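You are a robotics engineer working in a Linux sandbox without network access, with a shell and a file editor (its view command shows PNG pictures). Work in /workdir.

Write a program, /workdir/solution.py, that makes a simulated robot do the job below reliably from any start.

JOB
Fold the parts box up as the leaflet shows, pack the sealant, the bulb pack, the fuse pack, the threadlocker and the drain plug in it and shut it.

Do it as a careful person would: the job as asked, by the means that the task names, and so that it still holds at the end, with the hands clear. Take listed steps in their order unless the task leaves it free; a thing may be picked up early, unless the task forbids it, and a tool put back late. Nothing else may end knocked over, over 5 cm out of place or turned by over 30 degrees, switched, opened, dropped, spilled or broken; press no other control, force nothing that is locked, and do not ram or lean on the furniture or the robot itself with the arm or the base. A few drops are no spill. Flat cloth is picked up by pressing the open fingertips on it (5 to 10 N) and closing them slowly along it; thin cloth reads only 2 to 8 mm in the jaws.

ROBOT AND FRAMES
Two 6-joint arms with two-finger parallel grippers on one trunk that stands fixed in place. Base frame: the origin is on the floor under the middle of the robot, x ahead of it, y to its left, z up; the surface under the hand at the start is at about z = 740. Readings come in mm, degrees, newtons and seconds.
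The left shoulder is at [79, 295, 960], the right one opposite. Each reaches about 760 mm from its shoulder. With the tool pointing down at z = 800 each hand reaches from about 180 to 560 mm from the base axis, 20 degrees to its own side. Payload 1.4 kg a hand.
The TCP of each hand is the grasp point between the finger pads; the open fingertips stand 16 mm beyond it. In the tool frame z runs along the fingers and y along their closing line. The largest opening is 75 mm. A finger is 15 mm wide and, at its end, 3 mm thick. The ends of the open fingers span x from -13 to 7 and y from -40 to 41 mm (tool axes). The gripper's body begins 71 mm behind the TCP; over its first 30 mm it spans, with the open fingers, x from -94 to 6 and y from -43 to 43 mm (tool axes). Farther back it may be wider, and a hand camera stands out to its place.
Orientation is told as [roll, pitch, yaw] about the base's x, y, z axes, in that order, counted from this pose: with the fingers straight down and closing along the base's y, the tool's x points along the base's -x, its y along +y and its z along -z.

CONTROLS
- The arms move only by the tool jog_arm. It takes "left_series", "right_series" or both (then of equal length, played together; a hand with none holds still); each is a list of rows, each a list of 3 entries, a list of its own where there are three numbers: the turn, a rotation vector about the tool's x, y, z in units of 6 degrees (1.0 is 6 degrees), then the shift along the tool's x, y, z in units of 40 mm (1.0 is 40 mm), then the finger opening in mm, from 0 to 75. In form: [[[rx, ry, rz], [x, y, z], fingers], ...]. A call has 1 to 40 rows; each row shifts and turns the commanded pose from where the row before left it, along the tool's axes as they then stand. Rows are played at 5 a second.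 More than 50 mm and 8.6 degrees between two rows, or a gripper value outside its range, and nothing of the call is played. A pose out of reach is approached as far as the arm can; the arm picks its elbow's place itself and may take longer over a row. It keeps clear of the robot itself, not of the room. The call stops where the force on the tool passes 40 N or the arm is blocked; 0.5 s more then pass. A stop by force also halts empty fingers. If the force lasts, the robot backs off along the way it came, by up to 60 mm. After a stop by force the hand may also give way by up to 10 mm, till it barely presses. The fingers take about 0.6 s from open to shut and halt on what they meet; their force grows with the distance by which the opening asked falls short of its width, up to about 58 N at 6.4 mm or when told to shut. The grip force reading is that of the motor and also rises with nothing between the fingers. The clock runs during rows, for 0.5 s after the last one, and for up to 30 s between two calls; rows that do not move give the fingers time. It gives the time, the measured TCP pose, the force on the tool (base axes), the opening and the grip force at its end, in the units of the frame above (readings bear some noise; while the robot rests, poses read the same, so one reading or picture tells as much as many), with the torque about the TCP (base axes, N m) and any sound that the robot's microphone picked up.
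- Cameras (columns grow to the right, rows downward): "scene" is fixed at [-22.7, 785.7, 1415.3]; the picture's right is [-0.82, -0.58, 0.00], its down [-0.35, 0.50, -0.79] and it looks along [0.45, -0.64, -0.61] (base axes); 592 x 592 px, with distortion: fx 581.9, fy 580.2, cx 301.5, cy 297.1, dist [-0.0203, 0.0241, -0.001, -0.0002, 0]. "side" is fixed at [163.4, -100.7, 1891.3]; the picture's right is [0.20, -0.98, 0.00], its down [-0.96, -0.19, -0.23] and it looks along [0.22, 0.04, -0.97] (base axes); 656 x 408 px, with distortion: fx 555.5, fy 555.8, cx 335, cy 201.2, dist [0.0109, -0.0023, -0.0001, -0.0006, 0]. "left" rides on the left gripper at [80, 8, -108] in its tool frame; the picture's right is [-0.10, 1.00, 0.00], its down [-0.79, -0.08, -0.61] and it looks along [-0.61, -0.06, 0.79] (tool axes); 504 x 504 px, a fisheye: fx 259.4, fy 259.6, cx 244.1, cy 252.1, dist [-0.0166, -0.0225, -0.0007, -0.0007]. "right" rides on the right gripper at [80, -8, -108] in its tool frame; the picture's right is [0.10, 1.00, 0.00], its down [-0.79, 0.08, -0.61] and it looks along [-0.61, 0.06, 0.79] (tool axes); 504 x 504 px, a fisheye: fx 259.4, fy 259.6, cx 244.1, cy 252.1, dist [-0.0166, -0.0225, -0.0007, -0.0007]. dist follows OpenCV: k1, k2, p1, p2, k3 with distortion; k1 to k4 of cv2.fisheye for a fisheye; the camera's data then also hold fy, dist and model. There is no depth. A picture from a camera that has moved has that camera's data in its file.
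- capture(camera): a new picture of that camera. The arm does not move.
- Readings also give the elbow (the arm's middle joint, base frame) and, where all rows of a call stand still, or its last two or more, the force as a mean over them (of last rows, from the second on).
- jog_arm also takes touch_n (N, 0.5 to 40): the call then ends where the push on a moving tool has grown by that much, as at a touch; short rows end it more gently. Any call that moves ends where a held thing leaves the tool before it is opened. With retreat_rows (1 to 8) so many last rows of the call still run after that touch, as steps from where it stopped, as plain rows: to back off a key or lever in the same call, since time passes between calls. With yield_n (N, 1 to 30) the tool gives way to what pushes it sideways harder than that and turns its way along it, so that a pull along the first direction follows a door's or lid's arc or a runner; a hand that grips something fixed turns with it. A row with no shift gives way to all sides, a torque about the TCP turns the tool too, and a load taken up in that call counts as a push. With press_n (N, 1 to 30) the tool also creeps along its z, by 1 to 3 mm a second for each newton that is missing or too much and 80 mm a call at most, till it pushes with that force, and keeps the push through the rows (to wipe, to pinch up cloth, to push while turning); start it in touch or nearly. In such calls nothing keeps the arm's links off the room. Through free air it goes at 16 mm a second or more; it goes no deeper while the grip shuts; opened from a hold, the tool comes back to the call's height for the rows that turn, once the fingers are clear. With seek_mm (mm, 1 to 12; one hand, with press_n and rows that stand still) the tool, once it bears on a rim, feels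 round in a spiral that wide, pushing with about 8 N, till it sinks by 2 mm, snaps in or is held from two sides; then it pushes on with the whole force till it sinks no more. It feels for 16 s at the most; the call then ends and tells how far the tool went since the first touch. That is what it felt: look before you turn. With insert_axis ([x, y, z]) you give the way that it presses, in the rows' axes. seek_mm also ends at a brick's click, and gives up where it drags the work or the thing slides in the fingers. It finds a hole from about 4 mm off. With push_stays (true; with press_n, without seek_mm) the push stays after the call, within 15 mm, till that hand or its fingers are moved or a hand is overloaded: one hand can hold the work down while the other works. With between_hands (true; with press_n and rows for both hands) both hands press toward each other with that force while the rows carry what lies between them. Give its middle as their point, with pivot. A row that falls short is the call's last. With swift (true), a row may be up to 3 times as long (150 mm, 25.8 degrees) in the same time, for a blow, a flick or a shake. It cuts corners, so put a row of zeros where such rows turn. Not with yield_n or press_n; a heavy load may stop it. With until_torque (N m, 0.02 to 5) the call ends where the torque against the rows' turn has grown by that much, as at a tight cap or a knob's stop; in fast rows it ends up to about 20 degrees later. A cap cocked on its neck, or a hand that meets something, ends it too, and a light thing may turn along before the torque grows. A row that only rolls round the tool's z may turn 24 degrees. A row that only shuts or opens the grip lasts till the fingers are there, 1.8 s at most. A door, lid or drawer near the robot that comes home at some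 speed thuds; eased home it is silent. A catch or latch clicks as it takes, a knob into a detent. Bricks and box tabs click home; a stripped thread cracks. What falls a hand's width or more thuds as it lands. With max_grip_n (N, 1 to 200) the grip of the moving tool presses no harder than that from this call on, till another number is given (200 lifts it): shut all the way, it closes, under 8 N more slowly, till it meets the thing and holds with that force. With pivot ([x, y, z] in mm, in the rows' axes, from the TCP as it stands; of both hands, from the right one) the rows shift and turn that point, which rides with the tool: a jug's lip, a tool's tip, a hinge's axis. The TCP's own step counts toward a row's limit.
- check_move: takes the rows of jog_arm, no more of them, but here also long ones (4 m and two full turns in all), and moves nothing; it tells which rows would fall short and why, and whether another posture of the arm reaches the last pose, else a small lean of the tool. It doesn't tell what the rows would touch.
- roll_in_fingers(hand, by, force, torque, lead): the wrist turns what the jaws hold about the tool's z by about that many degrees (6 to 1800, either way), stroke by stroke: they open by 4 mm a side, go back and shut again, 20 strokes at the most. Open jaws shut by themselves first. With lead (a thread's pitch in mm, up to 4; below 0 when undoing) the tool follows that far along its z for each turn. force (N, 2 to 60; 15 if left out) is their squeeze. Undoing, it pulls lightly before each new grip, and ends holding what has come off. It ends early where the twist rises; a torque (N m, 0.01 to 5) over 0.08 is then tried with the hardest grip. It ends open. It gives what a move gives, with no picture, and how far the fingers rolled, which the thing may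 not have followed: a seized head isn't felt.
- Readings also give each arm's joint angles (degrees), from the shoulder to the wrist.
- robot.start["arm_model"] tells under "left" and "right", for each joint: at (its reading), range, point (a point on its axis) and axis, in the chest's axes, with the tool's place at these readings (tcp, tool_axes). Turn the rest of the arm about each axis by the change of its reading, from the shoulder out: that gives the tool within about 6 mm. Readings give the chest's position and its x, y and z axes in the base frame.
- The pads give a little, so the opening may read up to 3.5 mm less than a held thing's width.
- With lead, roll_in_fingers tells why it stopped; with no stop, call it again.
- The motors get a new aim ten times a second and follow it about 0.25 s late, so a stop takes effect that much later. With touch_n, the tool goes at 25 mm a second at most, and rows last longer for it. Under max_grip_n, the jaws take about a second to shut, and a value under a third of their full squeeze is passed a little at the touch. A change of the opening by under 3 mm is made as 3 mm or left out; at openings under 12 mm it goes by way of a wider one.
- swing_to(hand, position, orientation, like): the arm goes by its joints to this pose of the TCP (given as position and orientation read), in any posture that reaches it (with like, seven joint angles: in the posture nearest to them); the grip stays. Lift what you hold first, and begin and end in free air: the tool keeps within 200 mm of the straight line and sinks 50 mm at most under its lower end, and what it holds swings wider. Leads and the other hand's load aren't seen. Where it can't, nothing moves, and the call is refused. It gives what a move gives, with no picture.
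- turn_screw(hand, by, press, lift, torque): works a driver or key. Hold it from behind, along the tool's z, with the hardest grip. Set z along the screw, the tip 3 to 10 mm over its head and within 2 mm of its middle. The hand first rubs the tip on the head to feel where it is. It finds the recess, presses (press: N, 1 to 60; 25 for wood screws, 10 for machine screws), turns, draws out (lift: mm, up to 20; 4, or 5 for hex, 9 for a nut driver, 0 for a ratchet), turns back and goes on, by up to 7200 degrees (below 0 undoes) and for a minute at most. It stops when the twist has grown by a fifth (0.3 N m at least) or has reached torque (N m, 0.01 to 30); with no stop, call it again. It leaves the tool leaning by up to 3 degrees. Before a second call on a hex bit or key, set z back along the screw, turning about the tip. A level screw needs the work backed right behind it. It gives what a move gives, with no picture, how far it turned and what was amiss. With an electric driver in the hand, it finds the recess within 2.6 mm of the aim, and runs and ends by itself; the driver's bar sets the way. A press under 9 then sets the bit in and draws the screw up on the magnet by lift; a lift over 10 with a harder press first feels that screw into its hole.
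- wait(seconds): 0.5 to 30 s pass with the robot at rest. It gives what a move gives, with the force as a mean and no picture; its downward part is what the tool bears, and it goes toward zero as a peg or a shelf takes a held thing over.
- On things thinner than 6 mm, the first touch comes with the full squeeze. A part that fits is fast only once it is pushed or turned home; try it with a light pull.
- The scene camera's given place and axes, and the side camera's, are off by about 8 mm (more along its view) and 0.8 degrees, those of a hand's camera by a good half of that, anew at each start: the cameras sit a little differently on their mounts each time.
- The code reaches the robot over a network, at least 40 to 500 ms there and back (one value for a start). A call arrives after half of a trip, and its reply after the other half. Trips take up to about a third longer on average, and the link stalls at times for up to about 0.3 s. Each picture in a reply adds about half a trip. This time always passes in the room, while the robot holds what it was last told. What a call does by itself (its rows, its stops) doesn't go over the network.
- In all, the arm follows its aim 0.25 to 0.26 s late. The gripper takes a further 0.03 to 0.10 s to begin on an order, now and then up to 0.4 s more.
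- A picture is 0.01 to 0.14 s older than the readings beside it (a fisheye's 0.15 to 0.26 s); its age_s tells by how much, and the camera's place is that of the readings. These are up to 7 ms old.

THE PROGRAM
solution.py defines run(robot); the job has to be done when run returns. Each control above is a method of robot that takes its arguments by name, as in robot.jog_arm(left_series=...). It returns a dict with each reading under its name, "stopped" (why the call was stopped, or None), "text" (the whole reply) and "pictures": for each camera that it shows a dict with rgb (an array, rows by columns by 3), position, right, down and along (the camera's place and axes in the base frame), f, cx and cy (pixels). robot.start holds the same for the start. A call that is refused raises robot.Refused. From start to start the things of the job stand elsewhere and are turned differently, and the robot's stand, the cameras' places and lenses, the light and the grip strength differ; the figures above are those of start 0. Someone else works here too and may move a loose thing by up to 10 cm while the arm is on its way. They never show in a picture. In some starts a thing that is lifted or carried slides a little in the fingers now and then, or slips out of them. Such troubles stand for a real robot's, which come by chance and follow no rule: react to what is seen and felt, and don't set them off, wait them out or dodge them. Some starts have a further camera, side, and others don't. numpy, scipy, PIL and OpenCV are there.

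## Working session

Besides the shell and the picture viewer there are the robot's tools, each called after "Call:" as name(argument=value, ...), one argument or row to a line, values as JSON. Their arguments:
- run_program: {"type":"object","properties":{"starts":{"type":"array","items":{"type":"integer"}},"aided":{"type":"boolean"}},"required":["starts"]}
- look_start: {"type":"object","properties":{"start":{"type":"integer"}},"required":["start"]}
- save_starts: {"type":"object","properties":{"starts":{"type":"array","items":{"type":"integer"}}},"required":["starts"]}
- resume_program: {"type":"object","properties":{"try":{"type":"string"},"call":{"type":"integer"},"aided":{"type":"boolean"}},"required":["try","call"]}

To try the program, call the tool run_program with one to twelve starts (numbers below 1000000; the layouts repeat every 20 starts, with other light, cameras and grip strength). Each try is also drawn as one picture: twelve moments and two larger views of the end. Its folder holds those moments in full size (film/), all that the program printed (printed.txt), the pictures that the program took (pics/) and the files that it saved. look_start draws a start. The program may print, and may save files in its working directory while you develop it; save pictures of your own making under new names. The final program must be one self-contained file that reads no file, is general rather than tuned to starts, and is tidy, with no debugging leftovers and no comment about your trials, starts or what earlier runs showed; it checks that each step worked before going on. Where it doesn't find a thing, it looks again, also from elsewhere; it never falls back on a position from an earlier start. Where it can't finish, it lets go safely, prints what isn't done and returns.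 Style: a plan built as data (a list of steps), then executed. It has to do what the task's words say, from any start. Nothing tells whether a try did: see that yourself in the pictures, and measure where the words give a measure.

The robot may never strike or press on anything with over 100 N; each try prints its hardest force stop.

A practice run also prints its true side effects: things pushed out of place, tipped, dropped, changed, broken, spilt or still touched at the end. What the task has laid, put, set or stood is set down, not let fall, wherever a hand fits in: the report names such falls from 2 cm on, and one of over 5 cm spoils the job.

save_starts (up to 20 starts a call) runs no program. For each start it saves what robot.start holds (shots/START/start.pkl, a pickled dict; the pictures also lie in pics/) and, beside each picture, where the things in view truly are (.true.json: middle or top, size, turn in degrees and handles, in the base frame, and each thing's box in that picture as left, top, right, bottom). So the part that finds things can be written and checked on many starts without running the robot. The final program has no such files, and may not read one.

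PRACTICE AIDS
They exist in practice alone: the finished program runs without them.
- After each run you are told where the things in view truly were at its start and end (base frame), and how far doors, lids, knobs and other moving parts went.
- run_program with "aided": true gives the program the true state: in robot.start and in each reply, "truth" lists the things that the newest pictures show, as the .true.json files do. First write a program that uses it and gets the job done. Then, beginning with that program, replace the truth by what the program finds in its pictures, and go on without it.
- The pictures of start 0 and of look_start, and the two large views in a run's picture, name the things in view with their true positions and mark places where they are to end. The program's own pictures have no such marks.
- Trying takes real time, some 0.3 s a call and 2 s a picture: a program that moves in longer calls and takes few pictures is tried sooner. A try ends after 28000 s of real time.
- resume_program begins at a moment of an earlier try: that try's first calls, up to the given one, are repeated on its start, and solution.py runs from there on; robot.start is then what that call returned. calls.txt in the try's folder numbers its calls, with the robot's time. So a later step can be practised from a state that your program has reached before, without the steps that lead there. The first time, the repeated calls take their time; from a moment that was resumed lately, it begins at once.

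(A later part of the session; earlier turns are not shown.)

View /workdir/v/m.png

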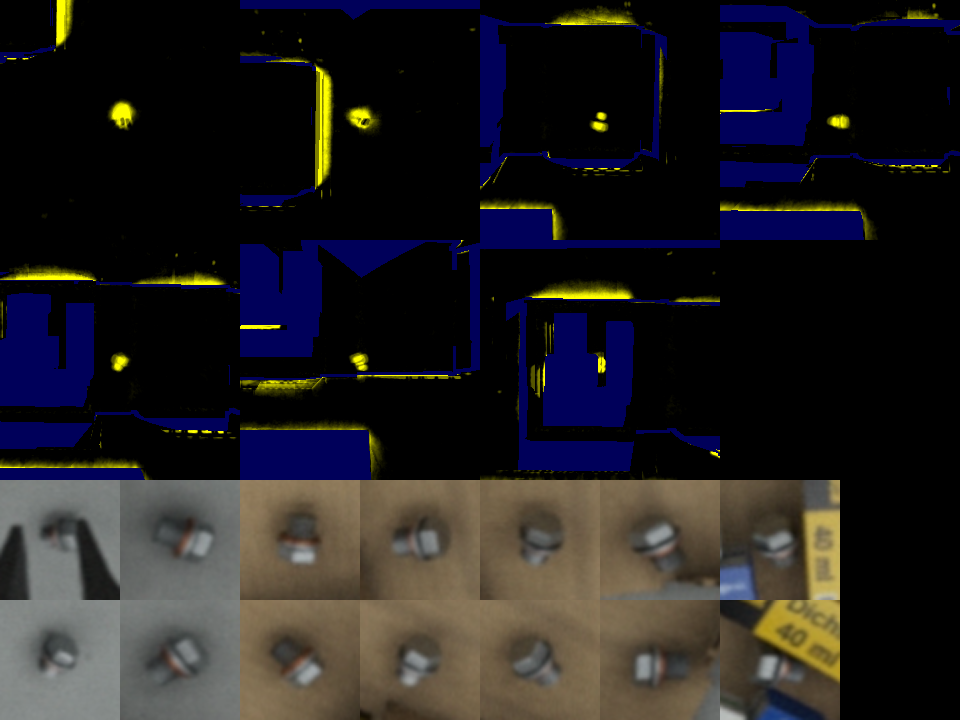

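```bash
cd /workdir/dev; cat > e93.py <<'EOF'
from ed import *
p='/workdir/src/p3_vision.py';s=open(p).read();s=s[:s.index('def search_speck')]+'''def search_speck(views, grid, box, blocks):
    """How much the best spot off the blocks looks like a small steel thing that lies anyhow, and its pose.
    Such a thing is grey against the card and, with its shadow, dark against the table."""
    def spread(image, by, how):
        return how(image, size=2 * round(by / grid.step) + 1)

    odd, seen, shape = 0, 0, grid.points.shape[:2]
    for view, (on_card, height) in itertools.product(views, ((True, 13), (False, 3))):
        ground, behind = grid.ground(view, height), shadow_of((grid.points + height * Z).reshape(-1, 3), view)
        panel, beyond = first_panel(box.frames(), view.eye, behind)
        hidden = np.any([view.hidden_by(behind, low - 1, high + 1, pose) for low, high, pose in blocks], axis=0)
        plain = (((panel >= 0) == on_card) & (beyond > -25) & ~hidden).reshape(shape)
        plain = spread(plain, 3, ndimage.minimum_filter) & ground.shown
        if on_card:
            odd += plain * np.clip(1.6 - 4 * ground.warm, 0, 1)
        else:
            light = np.where(plain, ground.light, -9)
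            around = spread(spread(light, 16, ndimage.maximum_filter), 16, ndimage.minimum_filter)
            odd += plain * np.clip(4 * (around - light) - 0.3, 0, 1)
        seen += plain * 1.0
    disc = grid.stamp([(drum(11, 0, 0), 1)], 13)
    share = matched(odd, disc) / np.maximum(matched(seen, disc), 0.8 * disc.sum())
    ring = grid.stamp([(drum(30, 0, 0), 1), (drum(27, 0, 0), 0)], 32)
    return grid.best_match(frame(), [0], lambda _: share - ndimage.maximum_filter(share, footprint=ring))


''';open(p,'w').write(s)
EOF
python e93.py; sed -i "s/SETS={/SETS={'093_start20':[[543,545]],/; s/max(189,X\['edge'\])/max(189,X.get('edge',0))/; s/+X\['fixtures'\]/+X.get('fixtures',stand_blocks(frame(rz(14),(600,120,740))))/; s/pic.append(pic\[0\]\*0);//; s/zs\[:7\]+\[zs\[0\]\*0\]/zs/" sp1.py; python sp1.py
```

```text
543 0.81 [2 3] 0.78 [-4  3] | all 0.79 [-2  2] | without 0.06 [ 40 -63]
505 0.76 [-8 -2] 0.80 [-3  0] 0.91 [-3  3] | all 0.89 [-3  3] | without 0.04 [ -92 -152]
521 0.73 [-6  2] 0.69 [-3  2] 0.81 [-2  0] | all 0.73 [-4  2] | without 0.03 [ 134 -142]
537 0.62 [3 0] 0.59 [ 2 -3] 0.68 [2 2] | all 0.61 [2 0] | without 0.08 [  92 -176]
553 0.76 [ 2 -2] 0.81 [ 0 -4] 0.70 [2 2] | all 0.73 [ 2 -2] | without 0.11 [-110 -177]
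570 0.74 [3 0] 0.81 [ 2 -3] 0.73 [2 0] | all 0.74 [ 2 -2] | without 0.04 [112 128]
590 0.66 [3 0] 0.69 [ 0 -3] 0.78 [2 2] | all 0.67 [2 0] | without 0.20 [ -50 -150]
609 0.68 [4 2] 0.46 [ 27 -96] 0.27 [ 22 -86] | all 0.82 [ 4 -4] | without 0.39 [ 27 -84]
```

```bash
cd /workdir/dev; cat > e94.py <<'EOF'
from ed import *
sub('p5','''        if quality > 0.35:
            self.things[name] =''','''        if quality < 0.55 and KINDS[name].length == KINDS[name].width:
            blocks = [thing_block(other, pose) for other, pose in self.things.items() if other != name]
            off_table = Block(vec(-999, -999, 0), vec(max(190, self.table_edge), 999, TABLE), None)
            toppled, there = search_speck(views, grid, self.box, [*blocks, *self.fixtures, off_table])
            quality, pose = (toppled, there) if toppled > 0.5 else (quality, pose)
        if quality > 0.35:
            self.things[name] =''')
EOF
python e94.py; cat > ib1.py <<'EOF'
"""things seen in the box after setting down"""
from lg import *
import os,lib
def bench_of(k):
    b=Bench.__new__(Bench);X=k['extra'];b.box=X['box'];b.things=dict(X['things']);b.fixtures=X.get('fixtures',UNSEEN);b.table_edge=X.get('edge',189);return b
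def tryspot(L,calls,name):
    b=bench_of(L[calls[0]][1]);here=b.things[name][:2,3];q=[];fs={n:getattr(lib,n) for n in('search_thing','search_speck')}
    for n,f in fs.items(): setattr(lib,n,lambda *a,f=f:q.append(f(*a)) or q[-1])
    ok=b.spot(name,[view_at(L[i]) for i in calls],Grid(here-180,here+180,2.0))
    for n,f in fs.items(): setattr(lib,n,f)
    t=[t for i in calls for t in L[i][2]['truth'] if t['name']==name];P=b.things[name]
    e=f"{norm(P[:2,3]-apply(frame(rz(t[0]['yaw']),t[0]['centre']),(KINDS[name].grip,0,0))[:2]):.0f}" if t else '?'
    return f"{name[0]}{'/'.join(f'{x[0]:.2f}'[1:] for x in q)} {'e'+e if ok else 'NO'}"
if __name__=='__main__':
  for p in sys.argv[1:]:
    for d in sorted(glob.glob('/workdir/runs/'+p+'*')):
        run=d.split('/')[-1];L=load2(run);o=[];done=set()
        for i,(n,k,r) in L.items():
            if n=='capture' and k['extra']['box'] and k['extra']['box'].locked:
                for name,P in k['extra']['things'].items():
                    if name not in done and P[2,3]>TABLE+1: done.add(name);o.append(tryspot(L,[i],name))
        print(run,' | '.join(o))
EOF
python ib1.py 093 083; python - <<'EOF'
from ib1 import *
from sp1 import SETS
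for run,sets in SETS.items():
    L=load2(run)
    for calls in sets: print(calls[0],*[tryspot(L,c,'drain plug')+' |' for c in [[i] for i in calls]+[calls]])
EOF
```

```text
093_start20 s.64 e1 | b.58 e5 | f.55 e4 | t.57 e9
093_start21 s.54 e5 | b.62 e4 | f.61 e2 | t.54 e8 | d.23/.35 e6
093_start23 s.64 e3 | b.61 e7 | f.54 e4 | t.56 e5 | d.50/.43 e5
093_start25 s.55 e7 | b.68 e7 | f.58 e3 | t.57 e5 | d.40/.69 e154
093_start30 s.52 e8 | b.64 e5 | f.56 e4 | t.58 e7 | d.54 e7
093_start31 s.30 e8 | b.65 e7 | f.77 e2 | t.57 e6 | d.42 e5
083_start14 s.66 e4 | b.74 e4 | f.50 e5 | t.53 e7 | d.14/.42 e6
083_start16 s.63 e3 | b.68 e5 | f.57 e2 | t.59 e8 | d.50/.34 e9
083_start18 s.40 e13 | b.77 e8 | f.65 e6 | t.60 e6 | d.16/.36 e6
083_start19 s.66 e3 | b.62 e6 | f.56 e4 | t.54 e9 | d.19/.20 e11
083_start2 s.51 e5 | b.67 e5 | f.69 e4 | t.56 e8 | d.40/.62 e153
083_start4 s.54 e7 | b.69 e6 | f.58 e4 | t.57 e9 | d.20/.34 e8
543 d.25/.00 NO | d.10/.80 e4 | d.14/.81 e4 |
505 d.15/.73 e7 | d.06/.80 e4 | d.25/.91 e5 | d.18/.89 e5 |
521 d.19/.73 e5 | d.09/.71 e1 | d.25/.80 e3 | d.09/.74 e3 |
537 d.19/.59 e2 | d.13/.58 e4 | d.23/.67 e1 | d.15/.59 e2 |
553 d.16/.72 e2 | d.27/.77 e5 | d.17/.67 e2 | d.19/.70 e2 |
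570 d.11/.70 e3 | d.21/.78 e4 | d.18/.69 e1 | d.09/.71 e2 |
590 d.00/.66 e3 | d.21/.67 e3 | d.00/.76 e2 | d.21/.66 e1 |
609 d.25/.54 e4 | d.25/.44 NO | d.21/.18 NO | d.10/.78 e4 |
```

```bash
cd /workdir/dev; cat > e95.py <<'EOF'
from ed import *
cut('p7','''    def look_for(self''','''    def check_neighbours''','''    def look_for(self, arm, name, from_here=True):
        """Finds a thing again: from where the hand is, from round its last place, and then all over the table."""
        bench, here = self.bench, self.things[name][:3, 3]
        near = Grid(here[:2] - 180, here[:2] + 180, 2.0)
        if not (from_here and bench.spot(name, [view_of(bench.shoot(arm))], near)
                or bench.spot(name, bench.views_round(arm, here), near)
                or bench.spot(name, high_views(bench.tour(SECOND_TOUR)), FAR_TABLE)):
            raise Trouble(f"the {name} is not to be seen")

    def find_strays(self):
        """Looks for the things that may no longer lie where they did."""
        for name, arm in list(self.strays.items()):
            self.look_for(arm, name, from_here=False)
            del self.strays[name]

''')
cut('p7','''    def check_neighbours''','''    def go_over''','''    def doubt_round(self, arm, name):
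        """Notes that a thing, and those on the table round it, have to be looked for."""
        near = [other for other, pose in self.things.items()
                if norm((pose - self.things[name])[:3, 3]) < 160 and not self.in_box(pose)]
        self.strays.update(dict.fromkeys([name, *near], arm))

''')
sub('p7','''bench, bench.box, bench.things, station
''','''bench, bench.box, bench.things, station
        self.strays = {}                                # things to look for, each with the arm to do it
        self.stuck = set()                              # things that have slipped into the box where no hand gets them
''')
sub('p7','''            bench.back_off(arm)
            self.check_neighbours(arm, name)
''','''            self.stuck.update([name] * self.in_box(start))
''')
sub('p7','''        bench, arm = self.bench, carry.arm
        pick = self.go_over(arm, name, carry.pick)
        if pick is None:
            return False
        start = self.things[name]
''','''        pick = self.go_over(carry.arm, name, carry.pick)
        if pick is not None:
            try:
                self.pick_and_place(name, carry._replace(pick=pick), goal)
            except Trouble:
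                self.doubt_round(carry.arm, name)
                raise
        return pick is not None

    def pick_and_place(self, name, carry, goal):
        bench, arm, pick, start = self.bench, carry.arm, carry.pick, self.things[name]
''')
sub('p7','''TABLE + CARD * self.in_box(where)))
        return True
''','''TABLE + CARD * self.in_box(where)))
''')
sub('p7','''        return self.box.locked and (abs(apply(inverse(self.box.pose), pose[:3, 3])[:2]) < (99, 78)).all()''',
'''        return self.box.locked and all(abs(apply(inverse(self.box.pose), pose[:3, 3])[:2]) < (99, 78))''')
sub('p7','''self.stuck.update([name] * self.in_box(start))''','''if self.in_box(start):
                self.stuck.add(name)''')
sub('p7','''            self.look_for(arm, name)
            self.check_neighbours(arm, name)
''','''            self.doubt_round(arm, name)
''')
sub('p7','''        return KINDS[name].width + (9 if''','''        return max(KINDS[name].width, KINDS[name].height) + (9 if''')
sub('p7','''        return min(kind.width - 9, kind.height - 4) < arm.width < max(kind.width, kind.height) + 4''',
'''        return arm.squeeze > 2 and min(kind.width - 9, kind.height - 4) < arm.width < max(kind.width, kind.height) + 6''')
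sub('p4','''        self.width = reply[self.name + "_grip_width"]
''','''        self.width, self.squeeze = reply[self.name + "_grip_width"], reply[self.name + "_finger_force"]
''')
sub('p7','''        for _ in range(12):
''','''        for _ in range(12):
            self.find_strays()
''')
p='/workdir/src/p7_pack.py';s=open(p).read();s=s[:s.index('    def pack(self')]+'''    def pack(self, name):
        """Sets a thing down at its place in the box."""
        for _ in range(8):
            self.find_strays()
            carry = name not in self.stuck and self.best_carry(name, self.picks(name), self.slot(name))
            if carry:
                if self.carry(name, carry, self.slot(name)):
                    return self.bench.measure(carry.arm)
            elif self.in_box(self.things[name]):
                return print(f"The {name} has slipped into the box and stays where it lies.")
            else:
                self.set_aside(name)
        raise Trouble(f"the {name} does not come into the box")

''';open(p,'w').write(s)
sub('p5','''        def tightness(pose):
            q, margin = arm.reach(pose)
            return -min(0, margin - 2, *self.room(arm, q, 14))

''','',2)
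sub('p5','''    def views_round(self''','''    def tightness(self, arm, pose):
        q, margin = arm.reach(pose)
        return -min(0, margin - 2, *self.room(arm, q, 14))

    def views_round(self''')
sub('p5','key=tightness','key=partial(self.tightness, arm)',2)
sub('p5','if tightness(pose) < 8','if self.tightness(arm, pose) < 8',2)
sub('p1','from contextlib import suppress\n','from contextlib import suppress\nfrom functools import partial\n')
EOF
python e95.py; cat > fz1.py <<'EOF'
from lg import *
R={}
for p in sys.argv[1:]:
  for d in sorted(glob.glob('/workdir/runs/'+p+'*')):
    L=load2(d.split('/')[-1]);step=''
    import re as _r
    marks={int(m[2]):int(m[1]) for m in _r.finditer(r'^\[(\d+)\] @(\d+)',open(d+'/notes.txt').read(),_r.M)}
    for i,(n,k,r) in L.items():
        step=marks.get(i-1,step)
        if n=='jog_arm':
            for h in SIDE:
                if h+'_series' in k: R.setdefault((step,k['at'].split(':')[0]),{}).setdefault(d,[]).append(41 if 'force on' in (r['stopped'] or '') else norm(r[h+'_contact_force']))
for key,v in R.items():
    m=[round(max(x)) for x in v.values()]
    if max(m)>=30: print(key,m)
EOF
python fz1.py 081 083 085 093
```

```text
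(2, 'break_crease') [29, 29, 27, 27, 27, 29, 29, 30, 29, 29, 27, 29, 28, 25, 30, 28, 29, 28, 27, 28]
(3, 'break_crease') [26, 29, 26, 27, 27, 26, 26, 26, 26, 28, 26, 27, 27, 25, 41, 25, 28, 41, 41, 26]
(5, 'break_crease') [28, 27, 30, 31, 28, 27, 28, 29, 29, 29, 28, 30, 28, 28, 28, 28, 29, 28, 29, 28]
(7, 'break_crease') [29, 32, 29, 33, 28, 29, 29, 32, 31, 30, 30, 32, 31, 31, 31, 31, 31, 30, 29, 30]
(8, 'break_crease') [31, 30, 28, 29, 27, 31, 30, 28, 28, 29, 26, 41, 30, 27, 30, 29, 29, 29, 28, 28]
(19, 'fold_over') [15, 18, 19, 17, 18, 18, 18, 20, 19, 17, 19, 16, 41, 16, 18, 17, 17, 15, 17]
```

```bash
cd /workdir/dev; grep -n "JOINT_STIFFNESS =\|JOINT_RANGE =" ../src/*.py; python - <<'EOF'
from lg import *
L=load2('093_start25')
def J6(side,q):
    T=forward(side,q);J=[]
    for j in range(6):
        d=np.zeros(6);d[j]=0.01;U=forward(side,q+d);J.append([*((U-T)[:3,3]/np.radians(0.01)),*(turn_of(U[:3,:3]@T[:3,:3].T)/0.01)])
    return np.array(J).T
for run,i,h in(('093_start25',109,'right'),('083_start4',180,'right'),('085_start21',387,'left')):
    L=load2(run);k=L[i][1];T=L[i-1][1]['extra']['arms'][h]['sent'];qs=[joints_for(SIDE[h],T)[0]]
    for t,p,g in k[h+'_series']: T=T@frame(turn(np.array(t)*6),np.array(p)*40);qs.append(joints_for(SIDE[h],T)[0])
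    print(run,L[i][2]['stopped'][:20],len(qs)-1,L[i][2][h+'_contact_force'])
    for a,b in list(zip(qs,qs[1:]))[::-1][:13:3][::-1]:
        tau=np.radians(FRICTION)*JOINT_STIFFNESS*np.sign(b-a);F=np.linalg.solve(J6(SIDE[h],b).T,-tau)
        print('  ',np.round(b),np.round(b-a,1),np.round(F[:3]))
EOF
```

```text
../src/p1_geometry.py:129:JOINT_RANGE = np.array([[-148, 173], [-88, 118], [2, 175], [-88, 88], [2, 178], [-118, 118.0]])
../src/p1_geometry.py:131:JOINT_STIFFNESS = vec(80, 80, 80, 12, 12, 10)       # N m per radian
093_start25 stopped in row 15 (r 15 [0.5, -0.7, 2.4]
   [ 27.  63.  81.  45.  76. -63.] [ 0.5 -2.9  5.8 -3.9  0.8  0.7] [ 0.  0. -0.]
   [ 28.  56.  96.  34.  79. -61.] [ 0.6 -2.1  4.7 -3.6  0.9  0.5] [ 0.  0. -0.]
   [ 30.  51. 108.  23.  82. -60.] [ 0.6 -1.4  4.  -3.7  1.1  0.3] [ 0.  0. -0.]
   [ 32.  48. 119.  12.  86. -60.] [ 0.7 -0.7  3.3 -3.9  1.2  0.1] [ 0.  0. -0.]
   [ 34.  48. 128.  -1.  90. -61.] [ 0.7  0.5  2.7 -4.4  1.4 -0.6] [0. 0. 0.]
083_start4 stopped in row 14 (r 14 [-0.7, 0.8, 0.9]
   [ 50.  37. 121.  23.  84. -38.] [-1.4  1.  -2.4  2.  -1.5 -1.8] [-0. -0.  0.]
   [ 46.  41. 113.  29.  80. -43.] [-1.2  1.5 -2.7  2.  -1.3 -1.8] [-0. -0.  0.]
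   [ 43.  46. 104.  36.  77. -49.] [-1.1  1.9 -3.1  2.2 -1.2 -1.9] [-0. -0.  0.]
   [ 40.  52.  95.  43.  73. -55.] [-0.9  2.3 -3.4  2.4 -1.1 -2. ] [-0. -0.  0.]
   [ 37.  60.  84.  50.  70. -61.] [-0.8  2.7 -3.8  2.8 -1.  -2. ] [-0. -0.  0.]
085_start21 stopped in row 5 (le 8 [0.2, -0.4, 1.4]
   [  3.  37. 114.  39.  53. -84.] [ 0.1  0.6  0.9 -0.   0.6  0.2] [0. 0. 0.]
   [  3.  39. 117.  39.  55. -83.] [0.1 0.9 1.2 0.7 0.7 0.5] [0. 0. 0.]
   [  3.  40. 118.  39.  55. -82.] [0. 0. 0. 0. 0. 0.] [-0. -0. -0.]
```

```bash
cd /workdir/dev; cat > fr1.py <<'EOF'
from lg import *
def J6(side,q):
    T=forward(side,q);J=[]
    for j in range(6):
        d=np.zeros(6);d[j]=0.01;U=forward(side,q+d);J.append([*((U-T)[:3,3]/1000/np.radians(0.01)),*(turn_of(U[:3,:3]@T[:3,:3].T)/0.01)])
    return np.array(J).T
for run,i,h in(('093_start25',109,'right'),('083_start4',180,'right')):
    L=load2(run);k=L[i][1];T=L[i-1][1]['extra']['arms'][h]['sent'];qs=[joints_for(SIDE[h],T)[0]]
    for t,p,g in k[h+'_series']: T=T@frame(turn(np.array(t)*6),np.array(p)*40);qs.append(joints_for(SIDE[h],T)[0])
    print(run,*[np.round(np.linalg.solve(J6(SIDE[h],b).T,-np.radians(FRICTION)*JOINT_STIFFNESS*np.sign(b-a))[:3]).astype(int) for a,b in list(zip(qs,qs[1:]))[::2]],L[i][2]['clock']-L[i-1][2]['clock'])
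EOF
python fr1.py; sed -n '215,232p' ../src/p6_fold.py; python lg.py 085_start21 384 388 | cut -c1-220
```

```text
093_start25 [11  4 -3] [ 9  3 -3] [ 8  3 -3] [ 7  2 -3] [ 7  2 -3] [ 6  2 -3] [ 6  2 -4] [3 1 3] 3.6000000000000227
083_start4 [-5 -4  3] [-6 -4  2] [-6 -4  2] [-6 -4  2] [-7 -4  2] [-7 -4  2] [-8 -4  2] 3.8000000000000114
        ways = [behind(angle, resistance(angle)) for angle in (104, 120, 136) if angle <= peak]
        trim = self.hands.track(arm, ways, within=4, step=5)
        if peak > 136:
            self.bench.move(arm, *(behind(136 + (peak - 136) * share, 5 + (press - 5) * share)._replace(trim=trim * (1 - share))
                                   for share in (0.3, 0.6, 1)), step=4, still=2)
            for more in (4, 8):
                if felt() < peak - 1:
                    self.bench.move(arm, behind(peak, press + more), still=2)
        self.hands.robot.wait(seconds=dwell)
        self.bench.move(arm, *(behind(angle, gap=4) for angle in np.arange(peak - 10, 85, -12)),
                        tip(16, radius), tip(16, length + 25), tip(look_from, length + 30), step=14, still=2)

    def fold_ear(self, arm, side, end, peak, dwell, pitch=0):
        """Grips an ear of a standing side and turns it in about its crease, as far as `peak`."""
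        s, e = {"far": 1, "near": -1}[side], {"back": 1, "front": -1}[end]
        wall = side + " side"
        hinge = vec(101.5 * s, 78.2 * e, 35)
        grip = hand_pose(hinge + Y * e * (39 + 5 * s), -90 * s * e, np.interp(self.box.pose[0, 3], (370, 386), (pitch, 0)))
384 fold_over:1457 l 2 [ 83.9 241.3  32.5] [ 27.6 241.4  30.5] miss [10, 0, 2] F [5, 0, 2] w 56.4 1.4   
385 fold_over:1457 l 1 [ 79.  240.8  30.6] [ 22.7 240.7  29.4] miss [5, -1, 1] F [5, 0, 1] w 56.4 1.5   
386 fold_over:1457 l 1 [ 75.6 240.9  29.8] [ 19.2 240.8  29.4] miss [2, 0, 0] F [2, -1, 1] w 56.4 2.6   
387 fold_over:1459 l 8 [ 53.3 244.   11.5] [ -2.8 243.8  15. ] miss [-13, 3, -3] F [0, 0, 1] w 56.2 0.0 stopped in row 5 (left hand): the force on the tool passed i  
388 fold_over:1459 r 7 [-24.7 139.8  -1.9] [ -0.8 140.1  -2.5] miss [-11, -4, -7] F [-3, -3, 25] w 24.0 0.1   
```

```bash
cd /workdir/dev; python - <<'EOF'
from ed import *
sub('p6','''        self.bench.move(arm, *(rolled(by, tight, force=press, command=0) for by in range(3, angle + 1, 3)), step=12)
        self.bench.move(arm, rolled(angle, tight, force=press, command=wide), rolled(angle, wide), rolled(angle - 10, wide, 50),
                        step=15, still=2, max_grip_n=200)''','''        self.bench.move(arm, *(rolled(by, tight, force=np.interp(by, (24, 42), (press, press - 6)), command=0)
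                               for by in range(3, angle + 1, 3)), step=12)
        self.bench.move(arm, rolled(angle, tight, force=press - 9, command=wide), rolled(angle, wide),
                        rolled(angle - 10, wide, 50), step=15, still=2, max_grip_n=200)''')
sub('/workdir/dev/dj.py',"        job.hold=getattr","        if job.packer: job.packer.__dict__.setdefault('strays',{});job.packer.__dict__.setdefault('stuck',set())\n        job.hold=getattr")
EOF
cat > dp2.py <<'EOF'
"""lets things go on the way, to practise the recovery"""
from dj import *
def inject(drops):
    sd=Packer.set_down
    def set_down(s,arm,name,hand,goal):
        if drops.get(name) and s.in_box(goal):
            dx,dy,h=drops[name].pop(0);b=s.bench
            b.travel(arm,Way(shifted(hand,s.box.pose[:3,:3]@vec(dx,dy,h))),step=25,still=1)
            b.move(arm,Way(arm.aim,arm.width+12),still=2,max_grip_n=200);b.move(arm,Way(arm.aim,0),still=3,max_grip_n=10);arm.squeeze=0
            raise Trouble('let go')
        return sd(s,arm,name,hand,goal)
    Packer.set_down=set_down
EOF
grep "^\[21\]" ../runs/093_start{30,31}/notes.txt
```

```text
../runs/093_start30/notes.txt:[21] @366 t826 pack the sealant [373, -25] -1
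../runs/093_start31/notes.txt:[21] @338 t814 pack the sealant [371, -35] -1
```

```bash
cd /workdir; printf "import sys; sys.path.insert(0,'/workdir/dev')\nfrom dp2 import *\ninject({'sealant':[(0,-80,76)],'bulb pack':[(0,-70,80)],'fuse pack':[(35,0,76)],'threadlocker':[(-20,200,76)],'drain plug':[(30,100,76),(0,0,76)]})\ndef run(robot): dev_run(robot,resume=('093_start30',366))\n" > solution.py; python -c "import solution"
```

```text
(no output)
```

Call:
resume_program(
  try="093_start30",
  call=366,
  aided=true,
)

```text
start 30: the program ran to its end; ended at 1672 s after 377 calls; force stops 1, the hardest at 40 N; side effects: kit fuses was dropped, not set down; kit drain plug was dropped, not set down; fuse pack was let fall 5 cm into its place; drain plug was let fall 6 cm into its place; picture: runs/096_start30/film.png
truly, at the start (base frame, mm): parts box middle [468.0, -142.0, 741.0], turned 26.0 degrees; sealant middle [396.0, -414.0, 751.0], turned 17.0 degrees; parts box inside top [468.0, -140.0, 743.0], turned 26.0 degrees; bulb pack middle [552.0, -448.0, 751.0], turned 150.0 degrees; fuse pack middle [702.0, -467.0, 749.0], turned 85.0 degrees; threadlocker middle [547.0, 233.0, 750.0], turned -17.0 degrees; drain plug middle [670.0, 329.0, 751.0], turned -179.0 degrees; parts box left lid wing middle [269.0, 1.0, 741.0], turned to 0.0 degrees (shut 90.0, open 0.0); parts box lid middle [377.0, 49.0, 741.0], turned to 0.0 degrees (shut 90.0, open 0.0); parts box lid flap middle [334.0, 137.0, 741.0], turned to 0.0 degrees (shut 90.0, open 0.0); parts box left back ear middle [306.0, -100.0, 741.0], turned to 0.0 degrees (shut 90.0, open 0.0); parts box back wall middle [421.0, -44.0, 741.0], turned to -0.0 degrees (shut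 90.0, open 0.0); parts box right lid wing middle [481.0, 103.0, 741.0], turned to 0.0 degrees (shut 90.0, open 0.0); parts box left side middle [353.0, -197.0, 741.0], turned to 0.0 degrees (shut 90.0, open 0.0); parts box right back ear middle [537.0, 11.0, 741.0], turned to 0.0 degrees (shut 90.0, open 0.0); parts box left front ear middle [400.0, -294.0, 741.0], turned to -0.0 degrees (shut 90.0, open 0.0)
truly, at the end (base frame, mm): parts box middle [374.0, -28.0, 741.0], turned -2.0 degrees; sealant middle [360.0, 28.0, 754.0], turned -2.0 degrees; parts box inside top [374.0, -27.0, 743.0], turned -2.0 degrees; bulb pack middle [379.0, -66.0, 754.0], turned -93.0 degrees; fuse pack middle [351.0, -45.0, 768.0], turned 178.0 degrees; threadlocker middle [429.0, -42.0, 753.0], turned -92.0 degrees; drain plug middle [328.0, -7.0, 754.0], turned -96.0 degrees; parts box wall top middle [372.0, -107.0, 795.0], turned to 89.6 degrees (shut 90.0, open 0.0); parts box lid flap middle [372.0, -98.0, 789.0], turned to 91.3 degrees (shut 90.0, open 0.0); parts box front wall middle [372.0, -110.0, 768.0], turned to 89.5 degrees (shut 90.0, open 0.0); parts box left front ear middle [300.0, -105.0, 768.0], turned to 89.6 degrees (shut 90.0, open 0.0); parts box inner wall middle [372.0, -103.0, 768.0], turned to 89.6 degrees (shut 90.0, open 0.0); parts box right front ear middle [444.0, -109.0, 768.0], turned to 89.6 degrees (shut 90.0, open 0.0); parts box back wall middle [377.0, 54.0, 768.0], turned to 87.2 degrees (shut 90.0, open 0.0); parts box left back ear middle [304.0, 52.0, 768.0], turned to 89.5 degrees (shut 90.0, open 0.0); parts box lid middle [374.0, -20.0, 803.0], turned to 86.7 degrees (shut 90.0, open 0.0)
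truly, parts that move: parts box left lid wing turns from 90 (shut) to 0 (open) degrees: 0 at the start, 0 to 172 on the way, 95.4 at the end; parts box lid turns from 90 (shut) to 0 (open) degrees: 0 at the start, -0.5 to 87.1 on the way, 86.7 at the end; parts box lid flap turns from 90 (shut) to 0 (open) degrees: 0 at the start, 0 to 107.4 on the way, 91.3 at the end; parts box left back ear turns from 90 (shut) to 0 (open) degrees: 0 at the start, -71.7 to 156 on the way, 89.5 at the end; parts box back wall turns from 90 (shut) to 0 (open) degrees: -0 at the start, -1.6 to 87.2 on the way, 87.2 at the end; parts box right lid wing turns from 90 (shut) to 0 (open) degrees: 0 at the start, 0 to 172 on the way, 97.1 at the end; parts box left side turns from 90 (shut) to 0 (open) degrees: 0 at the start, 0 to 158.8 on the way, 90 at the end; parts box right back ear turns from 90 (shut) to 0 (open) degrees: 0 at the start, -72.4 to 155.3 on the way, 89.5 at the end
fails [21, 22, 23, 23, 24, 25, 25, 29, 29, 29, 29, 29] left press the lid home t 1672
```

```bash
cd /workdir; cut -c1-150 runs/096_start30/notes.txt | head -70
```

```text
[21] @366 t0 pack the sealant [373, -25] -1
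  #370 seal 0.68 at [396, -416] e[0, -2] -2
  ! While trying to pack the sealant: let go.
  FAILED
[21] @382 t861 pack the sealant [373, -25] -1
  #390 seal 0.53 at [361, -53] e[3, 2] 1
[22] @408 t905 pack the bulb pack [374, -23] -1
  #410 bulb 0.87 at [552, -452] e[0, -4] -2
  ! While trying to pack the bulb pack: let go.
  FAILED
[22] @422 t934 pack the bulb pack [374, -23] -1
  #431 bulb 0.33 MISSED [406, -183, 751]
  #439 bulb 0.42 at [414, -199] e[8, -16] 3
[23] @457 t1014 pack the fuse pack [373, -24] -1
  #459 fuse 0.69 at [704, -473] e[2, -6] -1
  #471 fuse 0.84 at [562, -422] e[0, -1] -2
  ! While trying to pack the fuse pack: let go.
  FAILED
[23] @483 t1085 pack the fuse pack [373, -24] -1
  #489 fuse 0.34 MISSED [352, -44, 770]
  #511 fuse 0.28 MISSED [352, -44, 770]
  ! While trying to pack the fuse pack: the fuse pack is not to be seen.
  FAILED
[23] @513 t1142 pack the fuse pack [373, -24] -1
  #522 fuse 0.54 at [364, -39] e[12, 5] 2
  ! The fuse pack has slipped into the box and stays where it lies.
[24] @522 t1166 pack the threadlocker [373, -24] -1
  #525 thre 0.69 at [528, 433] e[0, 5] 2
  ! While trying to pack the threadlocker: let go.
  FAILED
[24] @537 t1197 pack the threadlocker [373, -24] -1
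  #546 thre 0.56 at [410, 182] e[0, -2] 2
[25] @564 t1251 pack the drain plug [374, -29] -2
  #566 drai 0.85 at [673, 333] e[3, 4] 0
   STOP 576 set_down:8 stopped in row 5 (left hand): the held thing left the tool; the commanded pose is now the measured one
  ! While trying to pack the drain plug: a move was cut short: stopped in row 5 (left hand): the held thing left the tool; the commanded pose is now t
  FAILED
[25] @578 t1272 pack the drain plug [374, -29] -2
  #588 drai 0.20 at [712, 295] e[2, 4] 0
  ! While trying to pack the drain plug: let go.
  FAILED
[25] @600 t1318 pack the drain plug [374, -29] -2
  #611 drai 0.03 at [326, -2] e[-1, 2] 0
[26] @629 t1376 lift the lid [373, -24] -1
  #643 ok 139/0.90 BW14
[27] @643 t1412 fold up the back wall [374, -28] -2
  #649 ok 105/0.80 e [0, 5] BW39
[28] @649 t1433 tuck the lid in [374, -24] -1
     scores [83, 50]
  #683 ok 152/0.86 BW88 lid87(87)
[29] @683 t1489 press the lid home [374, -30] -2
     scores [89, 68]
  #694 ok 162/0.84 BW88 lid87(87)
     scores [68, 16]
  #696 ok 126/0.76 e [3, -1] BW88(87) lid86(87)
  FAILED
[29] @696 t1526 press the lid home [377, -29] -2
     scores [88, 64]
  #705 ok 158/0.83 BW88 lid87(87)
     scores [68, 20]
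  #707 ok 132/0.80 e [3, -1] BW88(87) lid86(87)
  FAILED
[29] @707 t1561 press the lid home [377, -29] -2
     scores [87, 63]
  #716 ok 160/0.85 BW88 lid87(87)
     scores [68, 15]
  #718 ok 130/0.79 e [3, -1] BW88(87) lid86(87)
  FAILED
[29] @718 t1595 press the lid home [377, -29] -2
     scores [87, 62]
```

```bash
cd /workdir/dev; cat > e96.py <<'EOF'
from ed import *
p='/workdir/src/p7_pack.py';s=open(p).read();s=s[:s.index('    def pack(self')]+'''    def misplaced(self, name):
        """Whether a packed thing lies in the way of the others, or of the lid's wings and flap."""
        kind, pose = KINDS[name], self.things[name]
        half = vec(kind.length, kind.width, 0) / 2
        x, y, _ = apply(inverse(self.box.pose) @ pose, corners_of(-half, half) - kind.grip * X).T
        return abs(x).max() > 86 or y.min() < -65 or norm((pose - self.slot(name))[:2, 3]) > (30 if kind.small else 13)

    def lies_well(self, arm, name):
        """Looks at the box and at a thing that has been set down in it; from more sides if it seems misplaced."""
        bench, here = self.bench, self.things[name][:3, 3]
        near = Grid(here[:2] - 90, here[:2] + 90, 2.0)
        bench.measure(arm)
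        bench.spot(name, [view_of(bench.shoot(arm))], near)
        if self.misplaced(name):
            bench.spot(name, bench.views_round(arm, here), near)
        return not self.misplaced(name)

    def pack(self, name):
        """Sets a thing down at its place in the box, and puts it right up to twice."""
        times = 0
        for _ in range(10):
            self.find_strays()
            carry = times < 3 and name not in self.stuck and self.best_carry(name, self.picks(name), self.slot(name))
            if carry:
                if self.carry(name, carry, self.slot(name)):
                    if self.lies_well(carry.arm, name):
                        return
                    times += 1
            elif self.in_box(self.things[name]):
                print(f"The {name} is in the box, though not at the place meant for it.")
                return
            else:
                self.set_aside(name)
        raise Trouble(f"the {name} does not come into the box")

''';open(p,'w').write(s)
sub('p3','''Kind = namedtuple("Kind", "length width height hue shapes grip")''','''Kind = namedtuple("Kind", "length width height hue shapes grip small", defaults=(0, False))''')
sub('p3','''-0.14 * y, height)), -2, 0)], 0)''','''-0.14 * y, height)), -2, 0)])''')
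sub('p3','''(drum(6.5, 23, 23), -0.3, 0.7)], 0)}''','''(drum(6.5, 23, 23), -0.3, 0.7)], small=True)}''')
sub('p3','1.0 if kind.length < 30 else 1.5','1.0 if kind.small else 1.5')
sub('p3','if kind.length > kind.width and yaw is None','if yaw is None and not kind.small')
sub('p3','range(-10, 11, 2) if kind.length > kind.width else [0]','[0] if kind.small else range(-10, 11, 2)')
sub('p5','KINDS[name].length == KINDS[name].width','KINDS[name].small')
sub('p7','180 if kind.length > kind.width else 30','30 if kind.small else 180')
sub('p7','''yaw = wrapped(heading(self.things[name]) - heading(known), 180) * (KINDS[name].length > KINDS[name].width)''',
 '''yaw = 0 if KINDS[name].small else wrapped(heading(self.things[name]) - heading(known), 180)''')
EOF
python e96.py; grep -B3 '^Kind = ' ../src/p3_vision.py; grep -n "length >\|length ==" ../src/*.py; grep "^\[22\]" ../runs/096_start30/notes.txt; ./use.sh dev ",resume=('096_start30',422),stop=24,finish=False"
```

```text
# `hue` is the main colour as (warm, green). Each shape has its corners and what it shows of that hue
# and of brightness, from -1 to 1. `grip` is where along its length the thing is taken.
Kind = namedtuple("Kind", "length width height hue shapes grip small", defaults=(0, False))
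[22] @408 t905 pack the bulb pack [374, -23] -1
[22] @422 t934 pack the bulb pack [374, -23] -1
3 solution.py
```

Call:
resume_program(
  try="096_start30",
  call=422,
  aided=true,
)

```text
start 30: the program ran to its end; ended at 1088 s after 69 calls; force stops 0; side effects: none; picture: runs/097_start30/film.png
truly, at the start (base frame, mm): parts box middle [468.0, -142.0, 741.0], turned 26.0 degrees; sealant middle [396.0, -414.0, 751.0], turned 17.0 degrees; parts box inside top [468.0, -140.0, 743.0], turned 26.0 degrees; bulb pack middle [552.0, -448.0, 751.0], turned 150.0 degrees; fuse pack middle [702.0, -467.0, 749.0], turned 85.0 degrees; threadlocker middle [547.0, 233.0, 750.0], turned -17.0 degrees; drain plug middle [670.0, 329.0, 751.0], turned -179.0 degrees; parts box left lid wing middle [269.0, 1.0, 741.0], turned to 0.0 degrees (shut 90.0, open 0.0); parts box lid middle [377.0, 49.0, 741.0], turned to 0.0 degrees (shut 90.0, open 0.0); parts box lid flap middle [334.0, 137.0, 741.0], turned to 0.0 degrees (shut 90.0, open 0.0); parts box left back ear middle [306.0, -100.0, 741.0], turned to 0.0 degrees (shut 90.0, open 0.0); parts box back wall middle [421.0, -44.0, 741.0], turned to -0.0 degrees (shut 90.0, open 0.0); parts box right lid wing middle [481.0, 103.0, 741.0], turned to 0.0 degrees (shut 90.0, open 0.0); parts box left side middle [353.0, -197.0, 741.0], turned to 0.0 degrees (shut 90.0, open 0.0); parts box right back ear middle [537.0, 11.0, 741.0], turned to 0.0 degrees (shut 90.0, open 0.0); parts box left front ear middle [400.0, -294.0, 741.0], turned to -0.0 degrees (shut 90.0, open 0.0)
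truly, at the end (base frame, mm): parts box middle [373.0, -25.0, 741.0], turned -1.0 degrees; sealant middle [358.0, 31.0, 754.0], turned -1.0 degrees; parts box inside top [373.0, -23.0, 743.0], turned -1.0 degrees; bulb pack middle [376.0, -61.0, 754.0], turned -91.0 degrees; fuse pack middle [327.0, -42.0, 752.0], turned 179.0 degrees; threadlocker middle [544.0, 428.0, 750.0], turned 0.0 degrees; drain plug middle [670.0, 329.0, 751.0], turned -179.0 degrees; parts box left side middle [271.0, -23.0, 768.0], turned to 90.0 degrees (shut 90.0, open 0.0); parts box wall top middle [371.0, -103.0, 794.0], turned to 90.6 degrees (shut 90.0, open 0.0); parts box left front ear middle [299.0, -102.0, 768.0], turned to 89.6 degrees (shut 90.0, open 0.0); parts box inner wall middle [371.0, -100.0, 768.0], turned to 88.6 degrees (shut 90.0, open 0.0); parts box front wall middle [371.0, -107.0, 768.0], turned to 89.5 degrees (shut 90.0, open 0.0); parts box left back ear middle [302.0, 56.0, 768.0], turned to 86.9 degrees (shut 90.0, open 0.0); parts box right front ear middle [443.0, -105.0, 768.0], turned to 89.6 degrees (shut 90.0, open 0.0); parts box back wall middle [375.0, 83.0, 741.0], turned to 0.0 degrees (shut 90.0, open 0.0); parts box right side middle [474.0, -27.0, 768.0], turned to 90.4 degrees (shut 90.0, open 0.0)
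truly, parts that move: parts box left lid wing turns from 90 (shut) to 0 (open) degrees: 0 at the start, 0 to 97 on the way, 97 at the end; parts box lid turns from 90 (shut) to 0 (open) degrees: 0 at the start, 0 to 0 on the way, -0 at the end; parts box lid flap turns from 90 (shut) to 0 (open) degrees: 0 at the start, 0 to 60.4 on the way, 60.4 at the end; parts box left back ear turns from 90 (shut) to 0 (open) degrees: 0 at the start, 0 to 86.9 on the way, 86.9 at the end; parts box back wall turns from 90 (shut) to 0 (open) degrees: -0 at the start, -0 to -0 on the way, 0 at the end; parts box right lid wing turns from 90 (shut) to 0 (open) degrees: 0 at the start, 0 to 98.6 on the way, 98.6 at the end; parts box left side turns from 90 (shut) to 0 (open) degrees: 0 at the start, 0 to 90 on the way, 90 at the end; parts box right back ear turns from 90 (shut) to 0 (open) degrees: 0 at the start, 0 to 86.6 on the way, 86.6 at the end
fails [] left [] t 1087
```

```bash
cd /workdir; cut -c1-150 $(ls -d runs/09[7-9]_start30 | tail -1)/notes.txt | head -40
```

```text
[22] @422 t0 pack the bulb pack [374, -23] -1
  #431 bulb 0.34 MISSED [406, -183, 751]
  #439 bulb 0.44 at [414, -199] e[8, -16] 3
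  #448 ok 151/0.93 e [-1, 4]
  #458 bulb 0.44 at [377, -35] e[1, 26] 0
[23] @458 t1014 pack the fuse pack [373, -22] -1
  #460 fuse 0.68 at [704, -473] e[2, -6] -1
  #472 fuse 0.85 at [563, -422] e[1, -1] -1
  #491 fuse 0.57 at [332, -39] e[5, 3] 1
```

```bash
cd /workdir/dev; python - <<'EOF'
from zm1 import *
L=load2('097_start30');ims=[]
print([(i) for i in L if L[i][0]=='capture'])
for i,h in((431,70),(439,90),(458,110)):
    im,t=zoom(L,i,'bulb pack',h,300);ims.append(im);print({x:t[x] for x in t if x!='name'})
cv2.imwrite('/workdir/v/m.png',cv2.hconcat(ims))
EOF
```

```text
[424, 426, 428, 431, 433, 435, 437, 439, 448, 457, 458, 460, 466, 468, 470, 472, 481, 490, 491]
{'centre': [406.0, -183.0, 751.0], 'size': [70.0, 36.0, 23.0], 'yaw': 113.0, 'tilt': 180, 'foot_top_z': [740.0, 763.0]}
{'centre': [406.0, -183.0, 751.0], 'size': [70.0, 36.0, 23.0], 'yaw': 113.0, 'tilt': 180, 'foot_top_z': [740.0, 763.0]}
{'centre': [376.0, -61.0, 754.0], 'size': [70.0, 36.0, 23.0], 'yaw': -91.0, 'tilt': 180, 'foot_top_z': [743.0, 766.0]}
```

View /workdir/v/m.png

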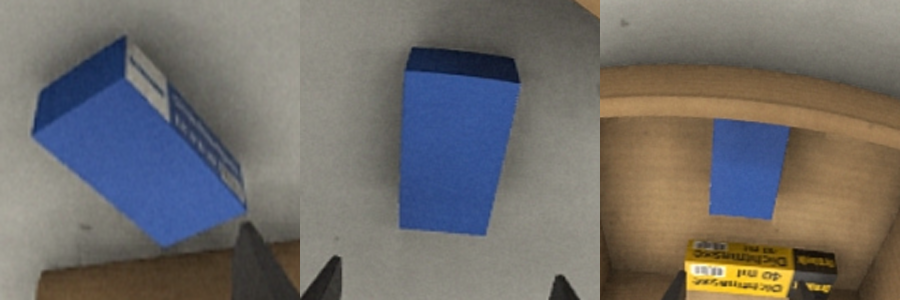

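```bash
cd /workdir/dev; cat > e97.py <<'EOF'
from ed import *
cut('p3','''def carton(''','''KINDS = {''','''def carton(length, width, height, hue, band):
    """A carton with a band across one end and a bar code in a corner of the other; its bottom is plain."""
    def lying(y, z):
        return [(slab(-x - 7, x + 7, y + 7, 0, z), -1, 0), (slab(-x, x, y, 0, z), 0.4, 0), (slab(-x, x, y, z, z), 1, 0),
                (slab(-x, -0.4 * x, y, z, z), -0.5, band), (corners_of((0.5 * x, -0.78 * y, z), (0.9 * x, -0.14 * y, z)), -2, 0)]

    x = length / 2
    upright = lying(width / 2, height)
    return Kind(length, width, height, hue, upright, toppled=(upright[:3], lying(height / 2, width)))


''')
sub('p3','''"length width height hue shapes grip small", defaults=(0, False))''','''"length width height hue shapes grip small toppled", defaults=(0, False, ()))''')
sub('p3','''`grip` is where along its length the thing is taken.
''','''`grip` is where along its length the thing is taken.
# `toppled` has the shapes for other ways in which it may lie after a fall.
''')
EOF
python e97.py; cat > lk1.py <<'EOF'
from lg import *
def test(L,i,name):
    t=[t for t in L[i][2]['truth'] if t['name']==name]
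    if not t: return
    t=t[0];c=vec(*t['centre']);K=KINDS[name];v=view_at(L[i]);o=[]
    for sh in (K.shapes,*K.toppled):
        q,P=fit_thing(K._replace(shapes=sh),[v],c);o.append((q,norm(P[:2,3]-c[:2]) if P is not None else 99))
    return t['tilt'],o
import re as _r
for p in sys.argv[1:]:
  for d in sorted(glob.glob('/workdir/runs/'+p+'*')):
    run=d.split('/')[-1];L=load2(run);seen=set();out=[]
    for m in _r.finditer(r'#(\d+) (seal|bulb|fuse)',open(d+'/notes.txt').read()):
        name=[n for n in KINDS if n.startswith(m[2])][0];i=int(m[1]);tt=[t['tilt'] for t in L[i][2].get('truth',[]) if t['name']==name]
        if not tt or (name,tt[0]>20) in seen and tt[0]<20: continue
        seen.add((name,tt[0]>20));r=test(L,i,name)
        out.append(f"{name[0]}{r[0] or ''} "+' '.join(f"{q:.2f}"[1:]+f"/{e:.0f}" for q,e in r[1]))
    print(run,' | '.join(out))
EOF
python lk1.py 097 083_start18 093
```

```text
097_start30 b180 .32/21 .89/2 .43/4 | b180 .40/15 .94/2 .40/8 | b180 .39/26 .80/6 .31/17 | f .67/6 .64/13 .43/13
083_start18 f .00/99 .00/99 .00/99 | s .72/1 .60/3 .45/9 | s90 .45/2 .42/16 .55/6 | s90 .49/4 .48/9 .61/4 | s90 .46/4 .45/12 .58/6 | s90 .47/3 .47/10 .61/6 | b .82/3 .65/13 .48/13
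093_start20 s .72/1 .63/8 .51/9 | b .49/0 .31/12 .26/9 | f .81/1 .60/1 .38/12
093_start21 f .65/1 .49/10 .34/19 | b .66/4 .42/2 .39/9 | s .70/8 .58/8 .43/9
093_start23 s .85/3 .72/7 .60/2 | b .59/2 .44/10 .37/9 | f .71/2 .61/6 .47/15
093_start25 b .81/2 .61/2 .44/12 | s .55/3 .60/8 .36/10 | f .66/1 .60/12 .46/19
093_start30 s .68/3 .54/3 .42/7 | b .86/3 .71/9 .51/10 | f .71/6 .64/10 .44/13
093_start31 b .82/2 .67/12 .55/12 | s .84/4 .74/9 .68/6 | f .85/3 .64/3 .39/4
```

```bash
cd /workdir/dev; cat > e98.py <<'EOF'
from ed import *
cut('p3','''def carton(''','''KINDS = {''','''def carton(length, width, height, hue, band):
    """A carton whose top has a band across one end and a bar code in a corner of the other; its bottom is plain."""
    x, y = length / 2, width / 2
    plain = [(slab(-x - 7, x + 7, y + 7, 0, height), -1, 0), (slab(-x, x, y, 0, height), 0.4, 0),
             (slab(-x, x, y, height, height), 1, 0)]
    printed = [(slab(-x, -0.4 * x, y, height, height), -0.5, band),
               (corners_of((0.5 * x, -0.78 * y, height), (0.9 * x, -0.14 * y, height)), -2, 0)]
    return Kind(length, width, height, hue, plain + printed, upside_down=plain)


''')
sub('p3','small toppled", defaults=(0, False, ()))','small upside_down", defaults=(0, False, None))')
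sub('p3','''# `toppled` has the shapes for other ways in which it may lie after a fall.
''','''# `upside_down` has the shapes of a thing that has fallen on its top.
''')
sub('p3','''    return grid.best_match(pose, [0] if kind.small else range(-10, 11, 2), score_of)
''','''    fit = grid.best_match(pose, [0] if kind.small else range(-10, 11, 2), score_of)
    if fit[0] < 0.55 and kind.upside_down:
        other = fit_thing(kind._replace(shapes=kind.upside_down, upside_down=None), views, near, yaw)
        return other if other[0] > max(0.5, fit[0] + 0.15) else fit
    return fit
''')
EOF
python e98.py; python - <<'EOF'
from ib1 import *
L=load2('097_start30')
for c in ([424,426,428],[431],[439],[458]): print(tryspot(L,c,'bulb pack'))
EOF
sed -i "s/Packer.check_packed=lambda \*a:None/Packer.lies_well=lambda *a:True/" dry2.py; python dry2.py 0 | grep -v tight; ./use.sh dev
```

```text
b.90 e3
b.89 e1
b.94 e2
b.81 e5
  carry seal r 18 0 [486, -311] -> [485, -385]
  carry drai l 18 0 [497, 384] -> [500, 430]
  carry bulb r 18 0 [421, -202] -> [365, -385]
  carry fuse r 18 0 [570, -217] -> [560, -460]
== 0 station [372, -33]
  carry seal r 18 0 [485, -385] -> [359, 21]
  carry bulb r 18 0 [365, -385] -> [378, -54]
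  carry fuse r 18 0 [560, -460] -> [323, -53]
  carry drai l 18 0 [500, 430] -> [395, 430]
  draw thre [590, 493] [590, 493]
  draw thre [590, 493] [473, 415]
  carry thre l 18 0 [473, 415] -> [427, -28]
  carry drai l 18 0 [395, 430] -> [326, -14]
  robot 1069 cpu 23
3 solution.py
```

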